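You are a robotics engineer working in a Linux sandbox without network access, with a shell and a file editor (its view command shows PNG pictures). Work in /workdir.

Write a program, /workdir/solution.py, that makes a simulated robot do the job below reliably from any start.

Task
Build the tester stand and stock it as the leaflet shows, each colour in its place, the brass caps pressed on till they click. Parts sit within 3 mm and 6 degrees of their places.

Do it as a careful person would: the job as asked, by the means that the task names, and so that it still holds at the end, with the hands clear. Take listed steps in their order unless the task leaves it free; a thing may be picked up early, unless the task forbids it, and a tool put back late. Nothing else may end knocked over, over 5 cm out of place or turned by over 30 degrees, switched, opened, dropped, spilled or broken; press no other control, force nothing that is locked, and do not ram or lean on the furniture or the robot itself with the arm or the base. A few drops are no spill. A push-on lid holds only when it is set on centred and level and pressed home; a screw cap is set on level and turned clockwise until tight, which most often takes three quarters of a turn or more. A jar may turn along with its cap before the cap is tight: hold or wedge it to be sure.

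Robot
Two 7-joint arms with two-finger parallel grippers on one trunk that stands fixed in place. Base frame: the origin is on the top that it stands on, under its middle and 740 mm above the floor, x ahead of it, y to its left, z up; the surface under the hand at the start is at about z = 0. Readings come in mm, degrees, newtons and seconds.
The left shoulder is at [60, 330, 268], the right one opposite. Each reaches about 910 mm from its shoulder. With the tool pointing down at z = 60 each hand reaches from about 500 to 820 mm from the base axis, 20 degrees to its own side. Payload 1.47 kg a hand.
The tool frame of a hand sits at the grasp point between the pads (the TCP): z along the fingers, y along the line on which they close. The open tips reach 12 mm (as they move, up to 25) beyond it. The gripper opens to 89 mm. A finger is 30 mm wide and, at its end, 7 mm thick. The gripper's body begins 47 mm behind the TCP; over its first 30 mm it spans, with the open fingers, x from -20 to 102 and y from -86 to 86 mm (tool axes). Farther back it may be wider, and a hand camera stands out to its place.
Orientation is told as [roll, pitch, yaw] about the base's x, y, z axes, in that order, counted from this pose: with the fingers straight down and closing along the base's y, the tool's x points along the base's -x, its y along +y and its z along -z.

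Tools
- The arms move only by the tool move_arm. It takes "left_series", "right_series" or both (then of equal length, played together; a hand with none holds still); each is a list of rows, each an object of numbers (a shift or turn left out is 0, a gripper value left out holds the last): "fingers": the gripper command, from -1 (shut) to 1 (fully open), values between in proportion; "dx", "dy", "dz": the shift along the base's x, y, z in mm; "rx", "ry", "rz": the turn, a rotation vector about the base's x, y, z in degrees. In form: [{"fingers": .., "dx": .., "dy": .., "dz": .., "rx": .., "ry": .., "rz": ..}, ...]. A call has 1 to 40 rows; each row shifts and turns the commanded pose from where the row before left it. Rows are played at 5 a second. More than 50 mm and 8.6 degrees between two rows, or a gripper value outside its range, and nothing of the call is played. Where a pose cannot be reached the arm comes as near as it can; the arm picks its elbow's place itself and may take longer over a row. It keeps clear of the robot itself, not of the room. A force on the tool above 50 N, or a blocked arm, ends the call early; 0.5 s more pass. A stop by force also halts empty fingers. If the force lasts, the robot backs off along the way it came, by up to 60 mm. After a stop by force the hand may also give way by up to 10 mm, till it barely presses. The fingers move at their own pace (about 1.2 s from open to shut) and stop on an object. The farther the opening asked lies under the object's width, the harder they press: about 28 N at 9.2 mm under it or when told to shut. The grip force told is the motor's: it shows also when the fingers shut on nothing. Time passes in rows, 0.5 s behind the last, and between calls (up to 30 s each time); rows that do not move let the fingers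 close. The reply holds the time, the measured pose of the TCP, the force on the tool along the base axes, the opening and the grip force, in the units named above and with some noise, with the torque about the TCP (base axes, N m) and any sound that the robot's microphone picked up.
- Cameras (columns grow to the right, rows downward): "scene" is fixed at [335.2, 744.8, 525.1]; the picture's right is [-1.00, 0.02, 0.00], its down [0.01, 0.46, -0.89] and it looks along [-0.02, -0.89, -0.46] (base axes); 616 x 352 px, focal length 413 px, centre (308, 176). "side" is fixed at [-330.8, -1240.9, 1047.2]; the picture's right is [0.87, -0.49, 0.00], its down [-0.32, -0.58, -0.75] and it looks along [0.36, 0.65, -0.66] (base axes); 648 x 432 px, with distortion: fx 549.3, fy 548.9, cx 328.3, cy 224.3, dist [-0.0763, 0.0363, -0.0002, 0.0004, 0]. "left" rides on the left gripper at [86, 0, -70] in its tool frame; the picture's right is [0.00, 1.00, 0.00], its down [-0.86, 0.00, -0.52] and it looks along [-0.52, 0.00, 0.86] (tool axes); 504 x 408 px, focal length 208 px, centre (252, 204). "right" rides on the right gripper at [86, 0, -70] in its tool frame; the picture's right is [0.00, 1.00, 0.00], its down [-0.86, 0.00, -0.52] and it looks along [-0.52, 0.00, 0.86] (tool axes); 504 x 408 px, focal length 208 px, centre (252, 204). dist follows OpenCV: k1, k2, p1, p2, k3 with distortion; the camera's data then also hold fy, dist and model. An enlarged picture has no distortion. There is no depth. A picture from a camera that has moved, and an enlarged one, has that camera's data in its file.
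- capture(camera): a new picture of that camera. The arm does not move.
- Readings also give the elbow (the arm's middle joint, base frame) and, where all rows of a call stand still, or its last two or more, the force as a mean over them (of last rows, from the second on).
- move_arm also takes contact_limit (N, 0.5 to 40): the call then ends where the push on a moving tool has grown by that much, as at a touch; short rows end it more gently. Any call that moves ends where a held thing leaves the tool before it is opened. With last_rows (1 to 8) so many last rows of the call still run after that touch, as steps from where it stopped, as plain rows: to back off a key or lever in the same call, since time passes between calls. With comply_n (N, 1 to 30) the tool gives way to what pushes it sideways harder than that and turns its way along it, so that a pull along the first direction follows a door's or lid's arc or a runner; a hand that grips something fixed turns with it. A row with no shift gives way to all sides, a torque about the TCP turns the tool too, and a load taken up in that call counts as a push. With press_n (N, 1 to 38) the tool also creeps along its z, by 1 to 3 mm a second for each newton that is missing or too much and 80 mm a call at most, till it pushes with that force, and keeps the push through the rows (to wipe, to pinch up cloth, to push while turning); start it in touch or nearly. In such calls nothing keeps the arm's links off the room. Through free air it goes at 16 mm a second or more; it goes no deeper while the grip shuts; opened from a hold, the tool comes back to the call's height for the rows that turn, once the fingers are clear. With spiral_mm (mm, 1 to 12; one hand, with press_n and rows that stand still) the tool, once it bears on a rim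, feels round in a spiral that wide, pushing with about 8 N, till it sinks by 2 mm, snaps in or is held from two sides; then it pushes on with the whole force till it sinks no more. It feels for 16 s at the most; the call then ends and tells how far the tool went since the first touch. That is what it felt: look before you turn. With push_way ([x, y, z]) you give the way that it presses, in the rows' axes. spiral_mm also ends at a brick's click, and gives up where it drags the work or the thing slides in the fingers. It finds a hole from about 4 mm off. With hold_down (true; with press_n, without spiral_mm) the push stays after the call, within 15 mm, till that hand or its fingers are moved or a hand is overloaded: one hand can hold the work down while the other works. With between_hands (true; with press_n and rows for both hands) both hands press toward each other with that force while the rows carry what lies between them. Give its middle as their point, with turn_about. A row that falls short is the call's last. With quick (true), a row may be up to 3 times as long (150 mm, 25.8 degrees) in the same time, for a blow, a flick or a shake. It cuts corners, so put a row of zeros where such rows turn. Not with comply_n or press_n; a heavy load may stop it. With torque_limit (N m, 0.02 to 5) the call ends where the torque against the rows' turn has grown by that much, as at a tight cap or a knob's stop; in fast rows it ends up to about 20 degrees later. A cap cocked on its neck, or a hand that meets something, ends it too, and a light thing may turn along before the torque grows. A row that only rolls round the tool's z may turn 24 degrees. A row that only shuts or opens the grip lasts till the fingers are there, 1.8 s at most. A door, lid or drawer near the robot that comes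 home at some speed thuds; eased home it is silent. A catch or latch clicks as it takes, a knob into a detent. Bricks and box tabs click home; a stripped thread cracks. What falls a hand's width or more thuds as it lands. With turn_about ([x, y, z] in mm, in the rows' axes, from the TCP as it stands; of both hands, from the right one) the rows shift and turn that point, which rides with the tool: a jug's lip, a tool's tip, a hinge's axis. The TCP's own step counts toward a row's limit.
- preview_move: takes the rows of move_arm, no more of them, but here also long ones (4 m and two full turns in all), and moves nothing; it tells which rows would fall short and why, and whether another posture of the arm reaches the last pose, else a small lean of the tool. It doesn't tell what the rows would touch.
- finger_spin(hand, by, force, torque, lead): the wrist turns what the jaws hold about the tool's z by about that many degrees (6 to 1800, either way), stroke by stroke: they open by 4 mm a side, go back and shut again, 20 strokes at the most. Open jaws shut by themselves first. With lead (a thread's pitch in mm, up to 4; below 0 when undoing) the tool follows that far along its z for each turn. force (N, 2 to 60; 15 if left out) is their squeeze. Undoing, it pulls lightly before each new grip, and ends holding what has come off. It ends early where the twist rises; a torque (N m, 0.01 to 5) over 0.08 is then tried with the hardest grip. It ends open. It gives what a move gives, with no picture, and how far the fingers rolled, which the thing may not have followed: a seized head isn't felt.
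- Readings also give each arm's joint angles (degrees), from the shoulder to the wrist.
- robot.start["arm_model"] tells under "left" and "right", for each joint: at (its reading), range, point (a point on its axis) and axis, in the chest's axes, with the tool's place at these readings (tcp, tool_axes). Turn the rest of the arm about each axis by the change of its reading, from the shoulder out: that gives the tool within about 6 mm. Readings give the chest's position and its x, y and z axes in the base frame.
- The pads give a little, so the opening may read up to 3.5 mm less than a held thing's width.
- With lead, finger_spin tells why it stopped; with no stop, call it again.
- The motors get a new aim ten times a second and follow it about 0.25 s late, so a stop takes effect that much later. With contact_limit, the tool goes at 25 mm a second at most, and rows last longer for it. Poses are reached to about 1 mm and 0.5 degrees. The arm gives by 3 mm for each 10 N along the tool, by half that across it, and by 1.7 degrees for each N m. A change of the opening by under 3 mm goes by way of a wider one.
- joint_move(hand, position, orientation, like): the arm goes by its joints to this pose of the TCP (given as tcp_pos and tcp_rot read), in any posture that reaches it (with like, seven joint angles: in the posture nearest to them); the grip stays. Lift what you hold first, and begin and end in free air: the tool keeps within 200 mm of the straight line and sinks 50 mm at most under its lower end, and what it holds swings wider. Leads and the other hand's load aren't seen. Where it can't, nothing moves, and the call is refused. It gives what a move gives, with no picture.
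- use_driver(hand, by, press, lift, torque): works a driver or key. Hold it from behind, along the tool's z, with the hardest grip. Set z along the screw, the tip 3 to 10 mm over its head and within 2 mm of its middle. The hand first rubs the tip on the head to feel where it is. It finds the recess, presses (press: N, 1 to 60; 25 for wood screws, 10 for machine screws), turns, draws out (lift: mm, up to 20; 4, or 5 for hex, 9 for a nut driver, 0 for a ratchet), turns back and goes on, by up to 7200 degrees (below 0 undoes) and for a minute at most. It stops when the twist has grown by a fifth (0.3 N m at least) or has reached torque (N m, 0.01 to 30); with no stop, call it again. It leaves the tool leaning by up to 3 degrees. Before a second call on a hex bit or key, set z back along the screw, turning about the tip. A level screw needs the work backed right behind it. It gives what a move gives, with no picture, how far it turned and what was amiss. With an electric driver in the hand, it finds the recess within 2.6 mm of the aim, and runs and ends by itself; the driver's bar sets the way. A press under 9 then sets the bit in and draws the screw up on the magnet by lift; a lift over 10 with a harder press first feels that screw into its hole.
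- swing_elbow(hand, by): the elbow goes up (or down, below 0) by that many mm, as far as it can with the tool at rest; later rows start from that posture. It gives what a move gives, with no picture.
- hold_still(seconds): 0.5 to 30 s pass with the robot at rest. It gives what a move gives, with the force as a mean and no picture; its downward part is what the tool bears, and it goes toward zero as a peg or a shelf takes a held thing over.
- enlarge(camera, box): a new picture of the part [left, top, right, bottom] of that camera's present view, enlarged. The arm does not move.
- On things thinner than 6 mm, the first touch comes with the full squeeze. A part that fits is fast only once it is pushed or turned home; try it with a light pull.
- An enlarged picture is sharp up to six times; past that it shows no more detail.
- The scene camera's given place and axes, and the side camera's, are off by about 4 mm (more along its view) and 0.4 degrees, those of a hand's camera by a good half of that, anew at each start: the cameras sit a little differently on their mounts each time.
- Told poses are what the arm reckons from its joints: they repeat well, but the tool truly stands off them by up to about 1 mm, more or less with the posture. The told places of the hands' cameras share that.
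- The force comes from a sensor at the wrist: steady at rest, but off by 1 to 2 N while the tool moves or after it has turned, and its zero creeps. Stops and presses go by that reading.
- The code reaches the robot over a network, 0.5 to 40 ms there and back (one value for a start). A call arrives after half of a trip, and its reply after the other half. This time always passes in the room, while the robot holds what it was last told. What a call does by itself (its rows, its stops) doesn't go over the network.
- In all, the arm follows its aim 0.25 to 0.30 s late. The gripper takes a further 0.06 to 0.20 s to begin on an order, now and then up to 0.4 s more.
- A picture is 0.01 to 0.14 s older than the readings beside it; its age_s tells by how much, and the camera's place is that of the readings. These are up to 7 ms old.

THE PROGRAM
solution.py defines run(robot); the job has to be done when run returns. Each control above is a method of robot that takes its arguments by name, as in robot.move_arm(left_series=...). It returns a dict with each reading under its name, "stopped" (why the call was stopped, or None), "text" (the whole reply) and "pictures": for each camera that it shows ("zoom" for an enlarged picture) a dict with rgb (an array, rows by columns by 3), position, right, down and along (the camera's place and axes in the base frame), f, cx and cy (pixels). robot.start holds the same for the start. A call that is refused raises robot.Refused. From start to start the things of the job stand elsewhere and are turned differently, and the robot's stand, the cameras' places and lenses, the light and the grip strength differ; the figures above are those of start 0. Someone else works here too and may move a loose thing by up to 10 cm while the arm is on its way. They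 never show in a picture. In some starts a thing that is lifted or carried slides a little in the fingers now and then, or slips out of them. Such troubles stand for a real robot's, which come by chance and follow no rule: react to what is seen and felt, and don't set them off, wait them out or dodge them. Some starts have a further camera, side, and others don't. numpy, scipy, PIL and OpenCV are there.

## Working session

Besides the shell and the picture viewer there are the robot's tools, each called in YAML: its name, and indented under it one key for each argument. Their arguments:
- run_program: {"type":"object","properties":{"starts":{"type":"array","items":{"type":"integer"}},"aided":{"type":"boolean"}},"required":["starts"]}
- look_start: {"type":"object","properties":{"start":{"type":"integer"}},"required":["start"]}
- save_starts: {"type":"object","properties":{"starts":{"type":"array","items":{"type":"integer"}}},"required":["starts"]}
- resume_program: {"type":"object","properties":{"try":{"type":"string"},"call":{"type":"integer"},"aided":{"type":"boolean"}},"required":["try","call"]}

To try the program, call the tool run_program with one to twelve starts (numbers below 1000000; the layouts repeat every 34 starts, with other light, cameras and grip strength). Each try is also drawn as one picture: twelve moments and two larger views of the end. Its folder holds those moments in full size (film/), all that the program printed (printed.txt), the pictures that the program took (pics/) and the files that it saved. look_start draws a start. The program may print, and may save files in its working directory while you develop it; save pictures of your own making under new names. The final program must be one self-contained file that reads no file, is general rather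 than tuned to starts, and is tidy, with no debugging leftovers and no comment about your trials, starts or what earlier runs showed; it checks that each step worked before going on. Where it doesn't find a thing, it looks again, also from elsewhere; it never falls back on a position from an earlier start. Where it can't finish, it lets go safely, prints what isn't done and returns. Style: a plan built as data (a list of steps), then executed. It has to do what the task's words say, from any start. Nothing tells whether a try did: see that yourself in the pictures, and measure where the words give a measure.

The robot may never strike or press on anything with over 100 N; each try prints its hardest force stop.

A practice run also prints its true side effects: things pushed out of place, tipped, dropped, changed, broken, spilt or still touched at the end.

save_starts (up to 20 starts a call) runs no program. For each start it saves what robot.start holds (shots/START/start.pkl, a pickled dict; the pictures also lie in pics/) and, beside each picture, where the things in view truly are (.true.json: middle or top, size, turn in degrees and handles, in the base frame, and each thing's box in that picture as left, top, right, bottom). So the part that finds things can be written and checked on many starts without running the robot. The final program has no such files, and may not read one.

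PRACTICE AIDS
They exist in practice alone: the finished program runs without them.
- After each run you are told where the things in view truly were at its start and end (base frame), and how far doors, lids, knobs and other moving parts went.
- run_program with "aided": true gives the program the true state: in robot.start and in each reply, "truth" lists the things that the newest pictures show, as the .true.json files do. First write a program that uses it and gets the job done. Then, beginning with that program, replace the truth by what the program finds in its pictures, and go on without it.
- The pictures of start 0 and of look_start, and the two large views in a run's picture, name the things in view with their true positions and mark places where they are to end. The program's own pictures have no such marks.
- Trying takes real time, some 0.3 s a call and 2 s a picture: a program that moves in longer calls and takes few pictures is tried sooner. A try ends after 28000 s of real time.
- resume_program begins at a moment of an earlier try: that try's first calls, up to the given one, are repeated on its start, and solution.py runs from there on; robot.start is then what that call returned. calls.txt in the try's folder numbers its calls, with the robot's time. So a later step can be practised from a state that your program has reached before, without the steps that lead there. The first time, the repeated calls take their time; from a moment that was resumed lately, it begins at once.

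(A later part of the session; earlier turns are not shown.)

run_program:
  starts: [2,13,14,15]
  aided: true

```text
start 2: the program ran to its end; ended at 980 s after 639 calls; force stops 0; side effects: none; picture: runs/022_start2/film.png
truly, at the start (base frame, mm): tester stand base middle [415.0, -183.0, 13.0], turned 179.0 degrees; shelf cheek middle [240.0, -395.0, 49.0], turned -90.0 degrees; forked post middle [460.0, -395.0, 120.0], turned -90.0 degrees; shelf cheek middle [325.0, -395.0, 49.0], turned -90.0 degrees; forked post middle [460.0, -340.0, 120.0], turned -90.0 degrees; bottle shelf middle [378.0, -636.0, 10.0], turned -26.0 degrees; header sign middle [345.0, -450.0, 35.0], turned 0.0 degrees; purple serum tester middle [211.0, 158.0, 57.0], turned 77.0 degrees; purple cream tester middle [118.0, 193.0, 20.0], turned -121.0 degrees; purple name plate middle [335.0, -337.0, 26.0], turned -90.0 degrees; pink serum tester middle [234.0, 262.0, 57.0], turned 72.0 degrees; pink cream tester middle [132.0, -61.0, 20.0], turned 107.0 degrees; pink name plate middle [225.0, -337.0, 26.0], turned -90.0 degrees; green serum tester middle [191.0, 90.0, 57.0], turned -29.0 degrees; green cream tester middle [429.0, 144.0, 29.0], turned 85.0 degrees; green name plate middle [390.0, -337.0, 26.0], turned -90.0 degrees
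truly, at the end (base frame, mm): tester stand base middle [415.0, -183.0, 13.0], turned 179.0 degrees; shelf cheek middle [283.0, -206.0, 50.0], turned -1.0 degrees; forked post middle [524.0, -255.0, 121.0], turned -1.0 degrees; shelf cheek middle [547.0, -211.0, 50.0], turned -1.0 degrees; forked post middle [304.0, -251.0, 121.0], turned -1.0 degrees; bottle shelf middle [416.0, -208.0, 80.0], turned 179.0 degrees; header sign middle [414.0, -254.0, 192.0], turned -1.0 degrees; purple serum tester middle [509.0, -210.0, 123.0], turned 73.0 degrees; purple cream tester middle [509.0, -154.0, 30.0], turned -19.0 degrees; purple name plate middle [510.0, -113.0, 27.0], turned -1.0 degrees; pink serum tester middle [447.0, -209.0, 123.0], turned -21.0 degrees; pink cream tester middle [448.0, -152.0, 30.0], turned 167.0 degrees; pink name plate middle [448.0, -111.0, 27.0], turned -1.0 degrees; green serum tester middle [385.0, -208.0, 123.0], turned -100.0 degrees; green cream tester middle [385.0, -150.0, 30.0], turned 59.0 degrees; green name plate middle [386.0, -110.0, 27.0], turned 179.0 degrees
595 brass cap at +110 mm: the brass cap does not go in
639 The stand is built and stocked.

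start 13: the program ran to its end; ended at 1138 s after 734 calls; force stops 0; side effects: none; picture: runs/022_start13/film.png
truly, at the start (base frame, mm): tester stand base middle [280.0, -120.0, 13.0], turned -90.0 degrees; shelf cheek middle [240.0, -395.0, 49.0], turned -90.0 degrees; forked post middle [460.0, -395.0, 120.0], turned -90.0 degrees; shelf cheek middle [325.0, -395.0, 49.0], turned -90.0 degrees; forked post middle [460.0, -340.0, 120.0], turned -90.0 degrees; bottle shelf middle [222.0, -618.0, 10.0], turned 167.0 degrees; header sign middle [345.0, -450.0, 35.0], turned 0.0 degrees; purple serum tester middle [448.0, -35.0, 48.0], turned -140.0 degrees; purple cream tester middle [271.0, 315.0, 25.0], turned -169.0 degrees; purple name plate middle [335.0, -337.0, 26.0], turned -90.0 degrees; pink serum tester middle [360.0, 281.0, 57.0], turned -26.0 degrees; pink cream tester middle [381.0, 355.0, 20.0], turned -22.0 degrees; pink name plate middle [225.0, -337.0, 26.0], turned -90.0 degrees; green serum tester middle [237.0, 199.0, 57.0], turned -26.0 degrees; green cream tester middle [131.0, 125.0, 20.0], turned 148.0 degrees; green name plate middle [390.0, -337.0, 26.0], turned -90.0 degrees
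truly, at the end (base frame, mm): tester stand base middle [280.0, -120.0, 13.0], turned -90.0 degrees; shelf cheek middle [306.0, -252.0, 50.0], turned 90.0 degrees; forked post middle [350.0, -10.0, 121.0], turned 90.0 degrees; shelf cheek middle [306.0, 12.0, 50.0], turned 90.0 degrees; forked post middle [350.0, -230.0, 121.0], turned -90.0 degrees; bottle shelf middle [307.0, -119.0, 80.0], turned -90.0 degrees; header sign middle [351.0, -120.0, 192.0], turned 90.0 degrees; purple serum tester middle [306.0, -27.0, 123.0], turned -133.0 degrees; purple cream tester middle [248.0, -27.0, 30.0], turned 36.0 degrees; purple name plate middle [208.0, -27.0, 27.0], turned 90.0 degrees; pink serum tester middle [308.0, -89.0, 123.0], turned 98.0 degrees; pink cream tester middle [248.0, -89.0, 30.0], turned 150.0 degrees; pink name plate middle [208.0, -89.0, 27.0], turned 90.0 degrees; green serum tester middle [307.0, -150.0, 123.0], turned -122.0 degrees; green cream tester middle [248.0, -151.0, 30.0], turned 27.0 degrees; green name plate middle [208.0, -151.0, 27.0], turned -90.0 degrees
576 brass cap at -110 mm: the brass cap does not go in
678 brass cap at +110 mm: the brass cap does not go in
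734 The stand is built and stocked.

start 14: the program ran to its end; ended at 1419 s after 850 calls; force stops 0; side effects: none; picture: runs/022_start14/film.png
truly, at the start (base frame, mm): tester stand base middle [265.0, -124.0, 13.0], turned -92.0 degrees; shelf cheek middle [240.0, -395.0, 49.0], turned -90.0 degrees; forked post middle [460.0, -395.0, 120.0], turned -90.0 degrees; shelf cheek middle [325.0, -395.0, 49.0], turned -90.0 degrees; forked post middle [460.0, -340.0, 120.0], turned -90.0 degrees; bottle shelf middle [406.0, -556.0, 17.0], turned 172.0 degrees; header sign middle [345.0, -450.0, 35.0], turned 0.0 degrees; purple serum tester middle [362.0, 354.0, 48.0], turned -124.0 degrees; purple cream tester middle [412.0, 175.0, 29.0], turned -117.0 degrees; purple name plate middle [335.0, -337.0, 26.0], turned -90.0 degrees; pink serum tester middle [353.0, 252.0, 57.0], turned -122.0 degrees; pink cream tester middle [333.0, 127.0, 29.0], turned -97.0 degrees; pink name plate middle [225.0, -337.0, 26.0], turned -90.0 degrees; green serum tester middle [119.0, 209.0, 48.0], turned -31.0 degrees; green cream tester middle [249.0, 367.0, 20.0], turned -136.0 degrees; green name plate middle [390.0, -337.0, 26.0], turned -90.0 degrees
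truly, at the end (base frame, mm): tester stand base middle [265.0, -124.0, 13.0], turned -92.0 degrees; shelf cheek middle [286.0, -257.0, 50.0], turned 88.0 degrees; forked post middle [339.0, -17.0, 121.0], turned 88.0 degrees; shelf cheek middle [297.0, 7.0, 50.0], turned 88.0 degrees; forked post middle [331.0, -237.0, 121.0], turned 88.0 degrees; bottle shelf middle [292.0, -126.0, 80.0], turned 88.0 degrees; header sign middle [335.0, -127.0, 192.0], turned -92.0 degrees; purple serum tester middle [296.0, -33.0, 123.0], turned 29.0 degrees; purple cream tester middle [238.0, -29.0, 30.0], turned 56.0 degrees; purple name plate middle [197.0, -28.0, 27.0], turned 87.0 degrees; pink serum tester middle [294.0, -95.0, 123.0], turned 58.0 degrees; pink cream tester middle [234.0, -92.0, 30.0], turned 45.0 degrees; pink name plate middle [195.0, -90.0, 27.0], turned 87.0 degrees; green serum tester middle [291.0, -157.0, 123.0], turned 35.0 degrees; green cream tester middle [232.0, -154.0, 30.0], turned 28.0 degrees; green name plate middle [192.0, -152.0, 27.0], turned -92.0 degrees
190 yellow serum bottle at +93 mm: the brass cap is not where it was
269 green cream jar at +31 mm: the green cream jar is not where it was
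496 yellow name plate at +93 mm: the yellow name plate does not go in
624 brass cap at -110 mm: the brass cap is not where it was
647 header sign at +0 mm: there is no way to take the part
706 brass cap at -110 mm: there is no way to take the part
727 brass cap at -110 mm: there is no way to take the part
768 brass cap at +110 mm: there is no way to take the part
790 brass cap at +110 mm: there is no way to take the part
812 brass cap at +110 mm: there is no way to take the part
851 CAPPED

start 15: the program ran to its end; ended at 1293 s after 850 calls; force stops 0; side effects: tester cap1 is still touched; picture: runs/022_start15/film.png
truly, at the start (base frame, mm): tester stand base middle [280.0, -20.0, 13.0], turned -90.0 degrees; shelf cheek middle [240.0, -295.0, 49.0], turned -90.0 degrees; forked post middle [460.0, -295.0, 120.0], turned -90.0 degrees; shelf cheek middle [325.0, -295.0, 49.0], turned -90.0 degrees; forked post middle [460.0, -240.0, 120.0], turned -90.0 degrees; bottle shelf middle [420.0, -447.0, 19.0], turned -160.0 degrees; header sign middle [345.0, -350.0, 35.0], turned 0.0 degrees; purple serum tester middle [117.0, 95.0, 48.0], turned 15.0 degrees; purple cream tester middle [327.0, 355.0, 29.0], turned -110.0 degrees; purple name plate middle [335.0, -237.0, 26.0], turned -90.0 degrees; pink serum tester middle [410.0, 247.0, 57.0], turned 117.0 degrees; pink cream tester middle [146.0, 274.0, 20.0], turned -89.0 degrees; pink name plate middle [225.0, -237.0, 26.0], turned -90.0 degrees; green serum tester middle [425.0, -31.0, 48.0], turned 133.0 degrees; green cream tester middle [318.0, 226.0, 29.0], turned -124.0 degrees; green name plate middle [390.0, -237.0, 26.0], turned -90.0 degrees
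truly, at the end (base frame, mm): tester stand base middle [280.0, -20.0, 13.0], turned -90.0 degrees; shelf cheek middle [306.0, -152.0, 50.0], turned 90.0 degrees; forked post middle [350.0, 90.0, 121.0], turned -90.0 degrees; shelf cheek middle [306.0, 112.0, 50.0], turned -90.0 degrees; forked post middle [350.0, -130.0, 121.0], turned -90.0 degrees; bottle shelf middle [306.0, -20.0, 80.0], turned 90.0 degrees; header sign middle [350.0, -21.0, 192.0], turned 90.0 degrees; purple serum tester middle [307.0, 73.0, 123.0], turned 71.0 degrees; purple cream tester middle [248.0, 74.0, 30.0], turned 3.0 degrees; purple name plate middle [208.0, 73.0, 27.0], turned -90.0 degrees; pink serum tester middle [307.0, 11.0, 123.0], turned 180.0 degrees; pink cream tester middle [248.0, 11.0, 30.0], turned 133.0 degrees; pink name plate middle [208.0, 11.0, 27.0], turned 90.0 degrees; green serum tester middle [307.0, -51.0, 123.0], turned 179.0 degrees; green cream tester middle [248.0, -52.0, 30.0], turned 11.0 degrees; green name plate middle [208.0, -52.0, 27.0], turned -90.0 degrees
545 brass cap at -110 mm: the brass cap does not go in
564 brass cap at -110 mm: the brass cap slipped out of the fingers
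659 brass cap at -110 mm: the brass cap does not go in
723 brass cap at +110 mm: the base is not where it was
804 brass cap at +110 mm: the brass cap does not go in
851 CAPPED
```

```bash
cd /workdir; for s in 2 13 14 15; do tail -1 runs/022_start$s/log.txt; done; awk '$1>=528 && $1<=642' runs/022_start2/log.txt | grep -v "swing\|fit base" | cut -c1-200 | head -120
```

```text
 639  980 END real 1312 cpu 88
 734 1138 END real 1715 cpu 95
 851 1419 END real 1960 cpu 202
 851 1293 END real 2046 cpu 90
 528  829   fit brass cap [528] 60/88 n79 STILL [ 0.7 -0.9  1.3  0.   0.  -0.3] 
 528  829   fit brass cap [528] 71/88 n79 LOOSE [-1.3  0.7  4.3  0.4  1.7 -0.9] 
 528  829   fit brass cap [526, 528] 71/92 n170 STILL [-0.4  0.5  0.4  0.   0.1 -0. ] 
 528  829   fit brass cap [526, 528] 72/92 n170 LOOSE [-0.8  0.8  1.1 -0.3  0.8 -0.2] 
 529  831   play l 6 [ -1.    1.  -17.4   0.4   1.8  -0.9] w39.3 F [-0.1  0.  -0.3] err [-0.2  0.6  0.5 -0.1  0.2 -0.2] moved [ -1.7   1.7 -17. ] 
 530  832   play l 1 [0. 0. 0. 0. 0. 0.] w22.8 F [-0.3  0.1  0. ] err [-0.2  0.6  0.6 -0.1  0.2 -0.2] moved [0.  0.  0.1] 
 531  834   play l 8 [  0.   0. 130.   0.   0.   0.] w22.8 F [-0.1 -0.2 -0.5] err [-0.5  0.5 -0.1 -0.1  0.  -0.1] moved [ -0.3  -0.1 129.3] 
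 535  839   fit brass cap [534, 535] 47/92 n76 GRIPPED [-0.4  0.   0.   0.   0.  -0. ] 
 535  839   fit brass cap [534, 535] 51/93 n76 SLID [-1.8 -0.   1.6  0.   0.3 -0. ] 
 535  839   fit brass cap [534, 535] 65/93 n62 SLIPPED [-1.8  0.   1.4  0.1  1.9 -0.2] 
 535  839   fit forked post [534, 535] 68/60 n109 STILL [-0.7  0.5 -0.  -0.1 -0.2 -0.1] 
 536  842   play l 2 [ -0.5  -1.6 -33.3   1.8  -0.2  -0.4] w22.8 F [-0.1 -0.1 -0.2] err [ 0.2  0.6  0.4  0.1  0.1 -0.2] moved [  0.1  -0.5 -33.3] 
 538  842   fit forked post [537, 538] 58/66 n60 STILL [-0.6  0.7  0.1 -0.1 -0.2 -0.5] 
 539  842   play l 1 [-0.2 -0.6 -1.4 -0.1 -0.2 -0.2] w22.8 F [ 0.1  0.  -0.1] err [ 0.1  0.2  0.1  0.  -0.2  0.1] moved [-0.3 -1.  -1.6] 
 540  845   play l 15 [  0.    0.  -14.8   0.    0.    0. ] w22.8 F [0.2 0.2 0.8] err [0. 0. 0. 0. 0. 0.] moved [ 0.3 -0.6 -5.8] stopped in row 10 (left hand): the force on the tool changed by as much
 541  848   play l 10 [0. 0. 0. 0. 0. 0.] w22.8 F [0.  0.1 2.2] err [0. 0. 0. 0. 0. 0.] moved [-0.1  0.1 -0.2] 
 542  850   play l 10 [0. 0. 0. 0. 0. 0.] w22.8 F [0.  0.  2.6] err [0. 0. 0. 0. 0. 0.] moved [0.  0.5 0.1] 
 543  853   play l 10 [0. 0. 0. 0. 0. 0.] w22.8 F [0.  0.1 2.3] err [0. 0. 0. 0. 0. 0.] moved [ 0.  -0.5 -0.2] 
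 544  855   play l 10 [0. 0. 0. 0. 0. 0.] w22.8 F [-0.2  0.   2.5] err [0. 0. 0. 0. 0. 0.] moved [-0.1  0.2  0. ] 
 545  856 SINK brass cap at +110 mm False proud 7.7 calls 6 at [ 1.2 -0.3  7.8 -0.   0.4 -0.2]
 547  856   fit brass cap [546, 547] 64/92 n63 GRIPPED [ 0.1 -0.  -0.   0.   0.  -0.1] 
 547  856   fit brass cap [546, 547] 64/92 n63 SLID [ 0.3 -0.  -0.3  0.   0.  -0.1] 
 547  856   fit brass cap [546, 547] 64/92 n63 SLIPPED [ 0.4 -0.  -0.3  0.  -0.  -0.2] 
 548  858   play l 4 [ 0.  0. 40.  0.  0.  0.] w22.8 F [ 0.1 -0.2 -0.3] err [ 0.1  0.3  0.1 -0.  -0.1  0. ] moved [ 0.1  0.3 40.1] 
 550  858   fit brass cap [549, 550] 66/93 n61 GRIPPED [-0.1  0.  -0.   0.   0.   0. ] 
 550  858   fit brass cap [549, 550] 66/93 n61 SLID [-0.2  0.   0.1  0.   0.1  0. ] 
 550  858   fit brass cap [549, 550] 67/93 n61 SLIPPED [-0.2  0.   0.   0.   0.4  0.1] 
 550  858   fit forked post [549, 550] 67/62 n111 STILL [-1.1  0.6  0.  -0.1 -0.3 -0.2] 
 551  860   play l 2 [ -0.1   0.1 -32.5  -0.    0.2   0. ] w22.8 F [ 0.   0.1 -0.2] err [ 0.8  0.5 -0.2 -0.1 -0.3 -0. ] moved [  0.6   0.3 -32.8] 
 553  860   fit forked post [552, 553] 57/66 n59 STILL [-0.9  0.4  0.  -0.1 -0.2 -0.8] 
 554  861   play l 1 [-0.6 -0.7 -0.9  0.1  0.3 -0.5] w22.8 F [ 0.   0.2 -0.4] err [ 0.9  0.   0.4 -0.  -0.1 -0.1] moved [-0.5 -1.1 -0.3] 
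 555  864   play l 16 [  0.    0.  -15.6   0.    0.    0. ] w22.8 F [-0.2 -0.1  1. ] err [0. 0. 0. 0. 0. 0.] moved [-0.1 -0.6 -6.9] stopped in row 11 (left hand): the force on the tool changed by as m
 556  866   play l 10 [0. 0. 0. 0. 0. 0.] w22.8 F [-0.1 -0.3  2.4] err [0. 0. 0. 0. 0. 0.] moved [0.2 0.9 0. ] 
 557  869   play l 10 [0. 0. 0. 0. 0. 0.] w22.8 F [0.1 0.2 2.7] err [0. 0. 0. 0. 0. 0.] moved [-0.1 -0.2  0. ] 
 558  871   play l 10 [0. 0. 0. 0. 0. 0.] w22.8 F [-0.2  0.1  1.3] err [0. 0. 0. 0. 0. 0.] moved [-0.2 -0.1  0. ] 
 559  874   play l 10 [0. 0. 0. 0. 0. 0.] w22.8 F [ 0.2 -0.2  2.6] err [0. 0. 0. 0. 0. 0.] moved [-0.4  0.  -0.1] 
 560  874 SINK brass cap at +110 mm False proud 7.6 calls 6 at [ 2.  -0.2  7.7 -0.1  0.1 -0.9]
 562  874   fit brass cap [561, 562] 65/94 n63 GRIPPED [ 0.1 -0.   0.   0.  -0.  -0. ] 
 562  874   fit brass cap [561, 562] 66/94 n62 SLID [ 0.4 -0.  -0.3  0.  -0.  -0. ] 
 562  874   fit brass cap [561, 562] 66/94 n62 SLIPPED [ 0.4 -0.  -0.3  0.   0.1 -0.1] 
 563  876   play l 4 [ 0.  0. 40.  0.  0.  0.] w22.8 F [ 0.2 -0.3 -0.5] err [-0.1  0.2  0.3  0.   0.   0. ] moved [-0.1  0.2 40.3] 
 565  876   fit brass cap [564, 565] 66/93 n61 GRIPPED [-0.1  0.  -0.   0.   0.  -0. ] 
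 565  876   fit brass cap [564, 565] 66/93 n61 SLID [-0.2  0.   0.2  0.   0.  -0. ] 
 565  876   fit brass cap [564, 565] 66/93 n61 SLIPPED [-0.3  0.   0.2  0.   0.  -0. ] 
 565  876   fit forked post [564, 565] 70/62 n114 STILL [-1.   0.5 -0.  -0.1 -0.2 -0.4] 
 566  878   play l 2 [  0.7   0.5 -32.7  -0.1  -0.2   0.5] w22.8 F [-0.1 -0.2 -0.1] err [ 0.5 -0.6  0.2  0.   0.2  0.1] moved [  1.3  -0.3 -32.8] 
 568  878   fit forked post [567, 568] 58/66 n56 STILL [-0.6  0.1 -0.1  0.  -0.2 -0.5] 
 569  879   play l 1 [-0.6 -0.2 -1.4  0.  -0.2 -0.3] w22.8 F [ 0.   0.1 -0.3] err [-0.3  0.2  0.4 -0.  -0.2 -0.2] moved [-1.4  0.6 -1.2] 
 570  880   play l 1 [ 0.8 -0.8 -0.2  0.   0.3  0.4] w22.8 F [ 0.1  0.1 -0.2] err [ 0.2 -0.8  0.5  0.1 -0.  -0.1] moved [ 1.3 -1.7 -0.2] 
 571  881   play l 1 [-0.5  0.9 -0.  -0.1 -0.2 -0.2] w22.8 F [-0.3  0.  -0.3] err [ 0.3 -0.2  0.1  0.1  0.2  0.1] moved [-0.4  1.5 -0.4] 
 572  883   play l 15 [  0.    0.  -14.6   0.    0.    0. ] w22.8 F [0.2 0.2 0.7] err [0. 0. 0. 0. 0. 0.] moved [ 0.4 -0.8 -5.4] stopped in row 10 (left hand): the force on the tool changed by as much
 573  886   play l 10 [0. 0. 0. 0. 0. 0.] w22.8 F [0.2 0.  2.8] err [0. 0. 0. 0. 0. 0.] moved [ 0.4  0.8 -0.3] 
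 574  888   play l 10 [0. 0. 0. 0. 0. 0.] w22.8 F [-0.1 -0.1  2.7] err [0. 0. 0. 0. 0. 0.] moved [-0.3  0.   0. ] 
 575  891   play l 10 [0. 0. 0. 0. 0. 0.] w22.8 F [ 0.2 -0.2  1.2] err [0. 0. 0. 0. 0. 0.] moved [-0.5 -0.3  0.1] 
 576  894   play l 10 [0. 0. 0. 0. 0. 0.] w22.8 F [0.3 0.2 2.3] err [0. 0. 0. 0. 0. 0.] moved [ 0.1  0.2 -0.1] 
 577  894 SINK brass cap at +110 mm False proud 7.9 calls 6 at [ 1.  -0.7  7.9  0.   0.1 -0.3]
 579  894   fit brass cap [578, 579] 65/93 n63 GRIPPED [ 0.1 -0.  -0.   0.   0.  -0. ] 
 579  894   fit brass cap [578, 579] 65/93 n63 SLID [ 0.3 -0.  -0.3  0.   0.  -0. ] 
 579  894   fit brass cap [578, 579] 53/93 n76 SLIPPED [ 0.4  0.  -0.3  0.  -0.5  0. ] 
 580  896   play l 4 [ 0.  0. 40.  0.  0.  0.] w22.8 F [ 0.1 -0.1 -0.2] err [ 0.4 -0.5 -0.9  0.   0.   0. ] moved [ 0.4 -0.5 39.1] 
 582  896   fit brass cap [581, 582] 66/93 n61 GRIPPED [-0.1  0.  -0.   0.   0.   0. ] 
 582  896   fit brass cap [581, 582] 67/93 n61 SLID [-0.3  0.   0.2  0.   0.   0. ] 
 582  896   fit brass cap [581, 582] 67/93 n61 SLIPPED [-0.3  0.   0.2  0.   0.1  0. ] 
 582  896   fit forked post [581, 582] 68/62 n112 STILL [-0.5  0.5  0.  -0.1 -0.1 -0.4] 
 583  898   play l 2 [  0.5   0.  -32.7  -0.   -0.   -0.2] w22.8 F [ 0.1 -0.2  0. ] err [ 0.7 -0.2  0.6 -0.1 -0.   0.2] moved [  0.8   0.3 -31.2] 
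 585  898   fit forked post [584, 585] 59/66 n60 STILL [-0.4  0.2 -0.  -0.  -0.2 -0.4] 
 586  899   play l 1 [-0.8 -0.2 -1.6  0.1 -0.  -0.2] w22.8 F [ 0.  -0.2 -0.7] err [ 0.6 -0.4  0.2 -0.1  0.1 -0.2] moved [-0.9 -0.4 -2. ] 
 587  902   play l 15 [  0.    0.  -14.6   0.    0.    0. ] w22.8 F [-0.1 -0.1  0.8] err [0. 0. 0. 0. 0. 0.] moved [-0.2  0.2 -6. ] stopped in row 10 (left hand): the force on the tool changed by as m
 588  904   play l 10 [0. 0. 0. 0. 0. 0.] w22.8 F [-0.2 -0.1  2.7] err [0. 0. 0. 0. 0. 0.] moved [ 0.5 -0.1 -0.1] 
 589  907   play l 10 [0. 0. 0. 0. 0. 0.] w22.8 F [ 0.  -0.1  2.8] err [0. 0. 0. 0. 0. 0.] moved [-0.3  0.4  0. ] 
 590  910   play l 10 [0. 0. 0. 0. 0. 0.] w22.8 F [ 0.  -0.1  2.8] err [0. 0. 0. 0. 0. 0.] moved [-0.3 -0.4  0. ] 
 591  912   play l 10 [0. 0. 0. 0. 0. 0.] w22.8 F [-0.1  0.   2.9] err [0. 0. 0. 0. 0. 0.] moved [0.5 0.6 0. ] 
 592  913 SINK brass cap at +110 mm False proud 7.5 calls 6 at [ 0.8 -0.7  7.5  0.   0.  -0.7]
 594  913   fit brass cap [593, 594] 65/93 n63 GRIPPED [ 0.1 -0.   0.  -0.   0.   0. ] 
 594  913   fit brass cap [593, 594] 65/93 n63 SLID [ 0.3 -0.  -0.3  0.   0.  -0. ] 
 594  913   fit brass cap [593, 594] 65/93 n63 SLIPPED [ 0.3 -0.  -0.3  0.   0.2 -0. ] 
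 595  914   play l 4 [ 0.  0. 40.  0.  0.  0.] w22.8 F [-0.2 -0.2 -0.4] err [0.3 0.3 0.1 0.  0.  0. ] moved [ 0.3  0.3 40.1] 
 595  914 ## brass cap at +110 mm: the brass cap does not go in
 599  918   fit brass cap [598, 599] 72/95 n63 GRIPPED [-0.1  0.   0.   0.  -0.  -0. ] 
 599  918   fit brass cap [598, 599] 72/95 n63 SLID [-0.4  0.   0.4  0.  -0.1 -0. ] 
 599  918   fit brass cap [598, 599] 59/95 n78 SLIPPED [ 3.3 -0.  -3.9  0.  -2.8 -0.1] 
 600  923   play l 5 [  -0.   -0. -122.   -0.    0.   -0.] w22.8 F [-0.1  0.3 -0.4] err [ 0.2  0.1  0.4  0.1 -0.2  0.2] moved [   0.1    0.1 -121.4] 
 601  926   play l 10 [  0.   0. -10.   0.   0.   0.] w22.8 F [0.  0.  0.1] err [ 0.4  0.4  0.7  0.2 -0.1  0.2] moved [ 0.2  0.3 -9.7] 
 602  927   play l 1 [0. 0. 0. 0. 0. 0.] w31.2 F [-0.3 -0.2  0.2] err [ 0.5  0.3  0.4  0.2 -0.1  0.2] moved [ 0.1 -0.1 -0.3] 
 603  929   play l 8 [  0.   0. 120.   0.   0.   0.] w31.2 F [ 0.  -0.2 -0.2] err [ 0.4  0.2  0.2  0.1 -0.2  0.3] moved [ -0.1  -0.1 119.8] 
 605  929   fit brass cap [604, 605] 75/90 n162 STILL [-0.2 -0.3  0.1  0.  -0.  -0.2] 
 605  929   fit brass cap [604, 605] 76/91 n162 LOOSE [-0.4 -0.5  1.   0.6 -1.1 -0.4] 
 605  929   fit brass cap [604, 605] 76/90 n162 STANDING [-0.1 -0.1 -0.   0.  -0.   0.1] 
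 606  931   play l 1 [0. 0. 0. 0. 0. 0.] w88.4 F [ 0.  -0.1  0. ] err [ 0.2 -0.1  0.   0.2 -0.1  0.2] moved [-0.2 -0.3 -0.2] 
 607  931   fit leaflet [607] 0/0 n0 STILL [-0. -0. -0.  0.  0.  0.] BAD
 607  931   fit rack [607] 0/0 n0 STILL [ 0. -0.  0.  0.  0.  0.] BAD
 607  931   fit board [607] 81/93 n47 STILL [-0.1  0.2  0.1 -0.  -0.  -0. ] 
 607  931   fit purple name plate [607] 62/69 n45 STILL [ 0.   0.7 -0.1 -0.   0.  -0.9] 
 607  931   fit pink name plate [607] 68/62 n49 STILL [ 0.   0.6 -0.  -0.  -0.  -0.9] 
 607  931   fit green name plate [607] 71/67 n51 STILL [-0.2  0.7 -0.2 -0.  -0.  -0.6] 
 607  931   fit yellow name plate [607] 72/86 n54 STILL [-0.1  0.1 -0.1  0.  -0.  -0.2] 
 607  931   fit purple serum bottle [607] 0/0 n0 STILL [0. 0. 0. 0. 0. 0.] BAD
 607  931   fit pink serum bottle [607] 0/0 n0 STILL [0. 0. 0. 0. 0. 0.] BAD
 607  931   fit green serum bottle [607] 0/0 n0 STILL [ 0.  0. -0.  0.  0.  0.] BAD
 607  931   fit yellow serum bottle [607] 0/0 n0 STILL [ 0. -0.  0.  0.  0.  0.] BAD
 607  931   fit purple cream jar [607] 52/68 n29 STILL [-0.1 -0.3 -0.   0.  -0.   0. ] 
 607  931   fit pink cream jar [607] 55/84 n57 STILL [ 0.1 -0.1  0.1  0.  -0.   0. ] 
 607  931   fit green cream jar [607] 64/89 n84 STILL [ 0.   0.5 -0.1 -0.  -0.  -0. ] 
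 607  931   fit yellow cream jar [607] 62/94 n97 STILL [-0.1  0.2  0.   0.   0.  -0. ] 
 607  931   fit brass cap [607] 64/86 n81 STILL [-0.2  0.  -0.1  0.  -0.  -0.3] 
 607  931 PICK brass cap [200. -24.   6.] tilt 0 right 0.8 w23.2 lean 0 to [ 304. -251.  229.] tilt 0
 612  940   fit brass cap [612] 75/83 n81 STILL [-0.8  0.  -0.1  0.   0.  -0.3] 
 612  940   fit brass cap [612] 76/83 n81 LOOSE [-1.4  0.6 -2.1  0.5  0.8 -0.1] 
 612  940   fit brass cap [612] 75/83 n81 STANDING [ 0.6 -0.5 -0.2  0.   0.  -0.1] 
 613  944   play r 4 [  -0.8    0.  -108.2   -0.     0.    -0.2] w39.6 F [-0.1  0.3  0.5] err [-0.4 -0.3  0.3 -0.   0.1 -0.1] moved [  -0.9    0.1 -107.6] 
 614  944   fit brass cap [614] 81/9 n68 STILL [-0.4 -0.  -0.3 -0.  -0.  -0. ] 
 614  944   fit brass cap [614] 81/9 n68 LOOSE [-0.9  0.4 -1.4 -1.1 -0.8  0.2] 
 614  944   fit brass cap [614] 81/9 n68 STANDING [ 0.5 -0.5 -0.4 -0.  -0.  -0.1] 
 614  944   fit brass cap [612, 614] 79/47 n149 STILL [ 0.1  0.1 -0.2 -0.  -0.  -0.1] 
 614  944   fit brass cap [612, 614] 80/47 n149 LOOSE [ 0.   0.2 -0.4 -1.  -0.4 -0.1] 
 614  944   fit brass cap [612, 614] 79/47 n149 STANDING [ 0.1 -0.1 -0.4 -0.  -0.   0. ] 
 615  947   play r 8 [ -0.2  -0.  -22.2  -0.   -0.   -0. ] w39.6 F [0.1 0.1 0. ] err [-0.   0.  -0.5  0.   0.2 -0. ] moved [  0.2   0.3 -22.9] 
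 616  948   play r 1 [0. 0. 0. 0. 0. 0.] w23.1 F [0.2 0.  0.1] err [-0.   0.  -0.5  0.   0.2 -0. ] moved [0. 0. 0.] 
 617  950   play r 8 [  0.   0. 130.   0.   0.   0.] w23.1 F [ 0.2  0.3 -0.2] err [ 0.4  0.1  0.9  0.   0.2 -0. ] moved [  0.4   0.1 131.4] 
 620  953   fit brass cap [619, 620] 70/95 n60 GRIPPED [ 0.   0.   0.4 -0.   0.1  0. ] 
```

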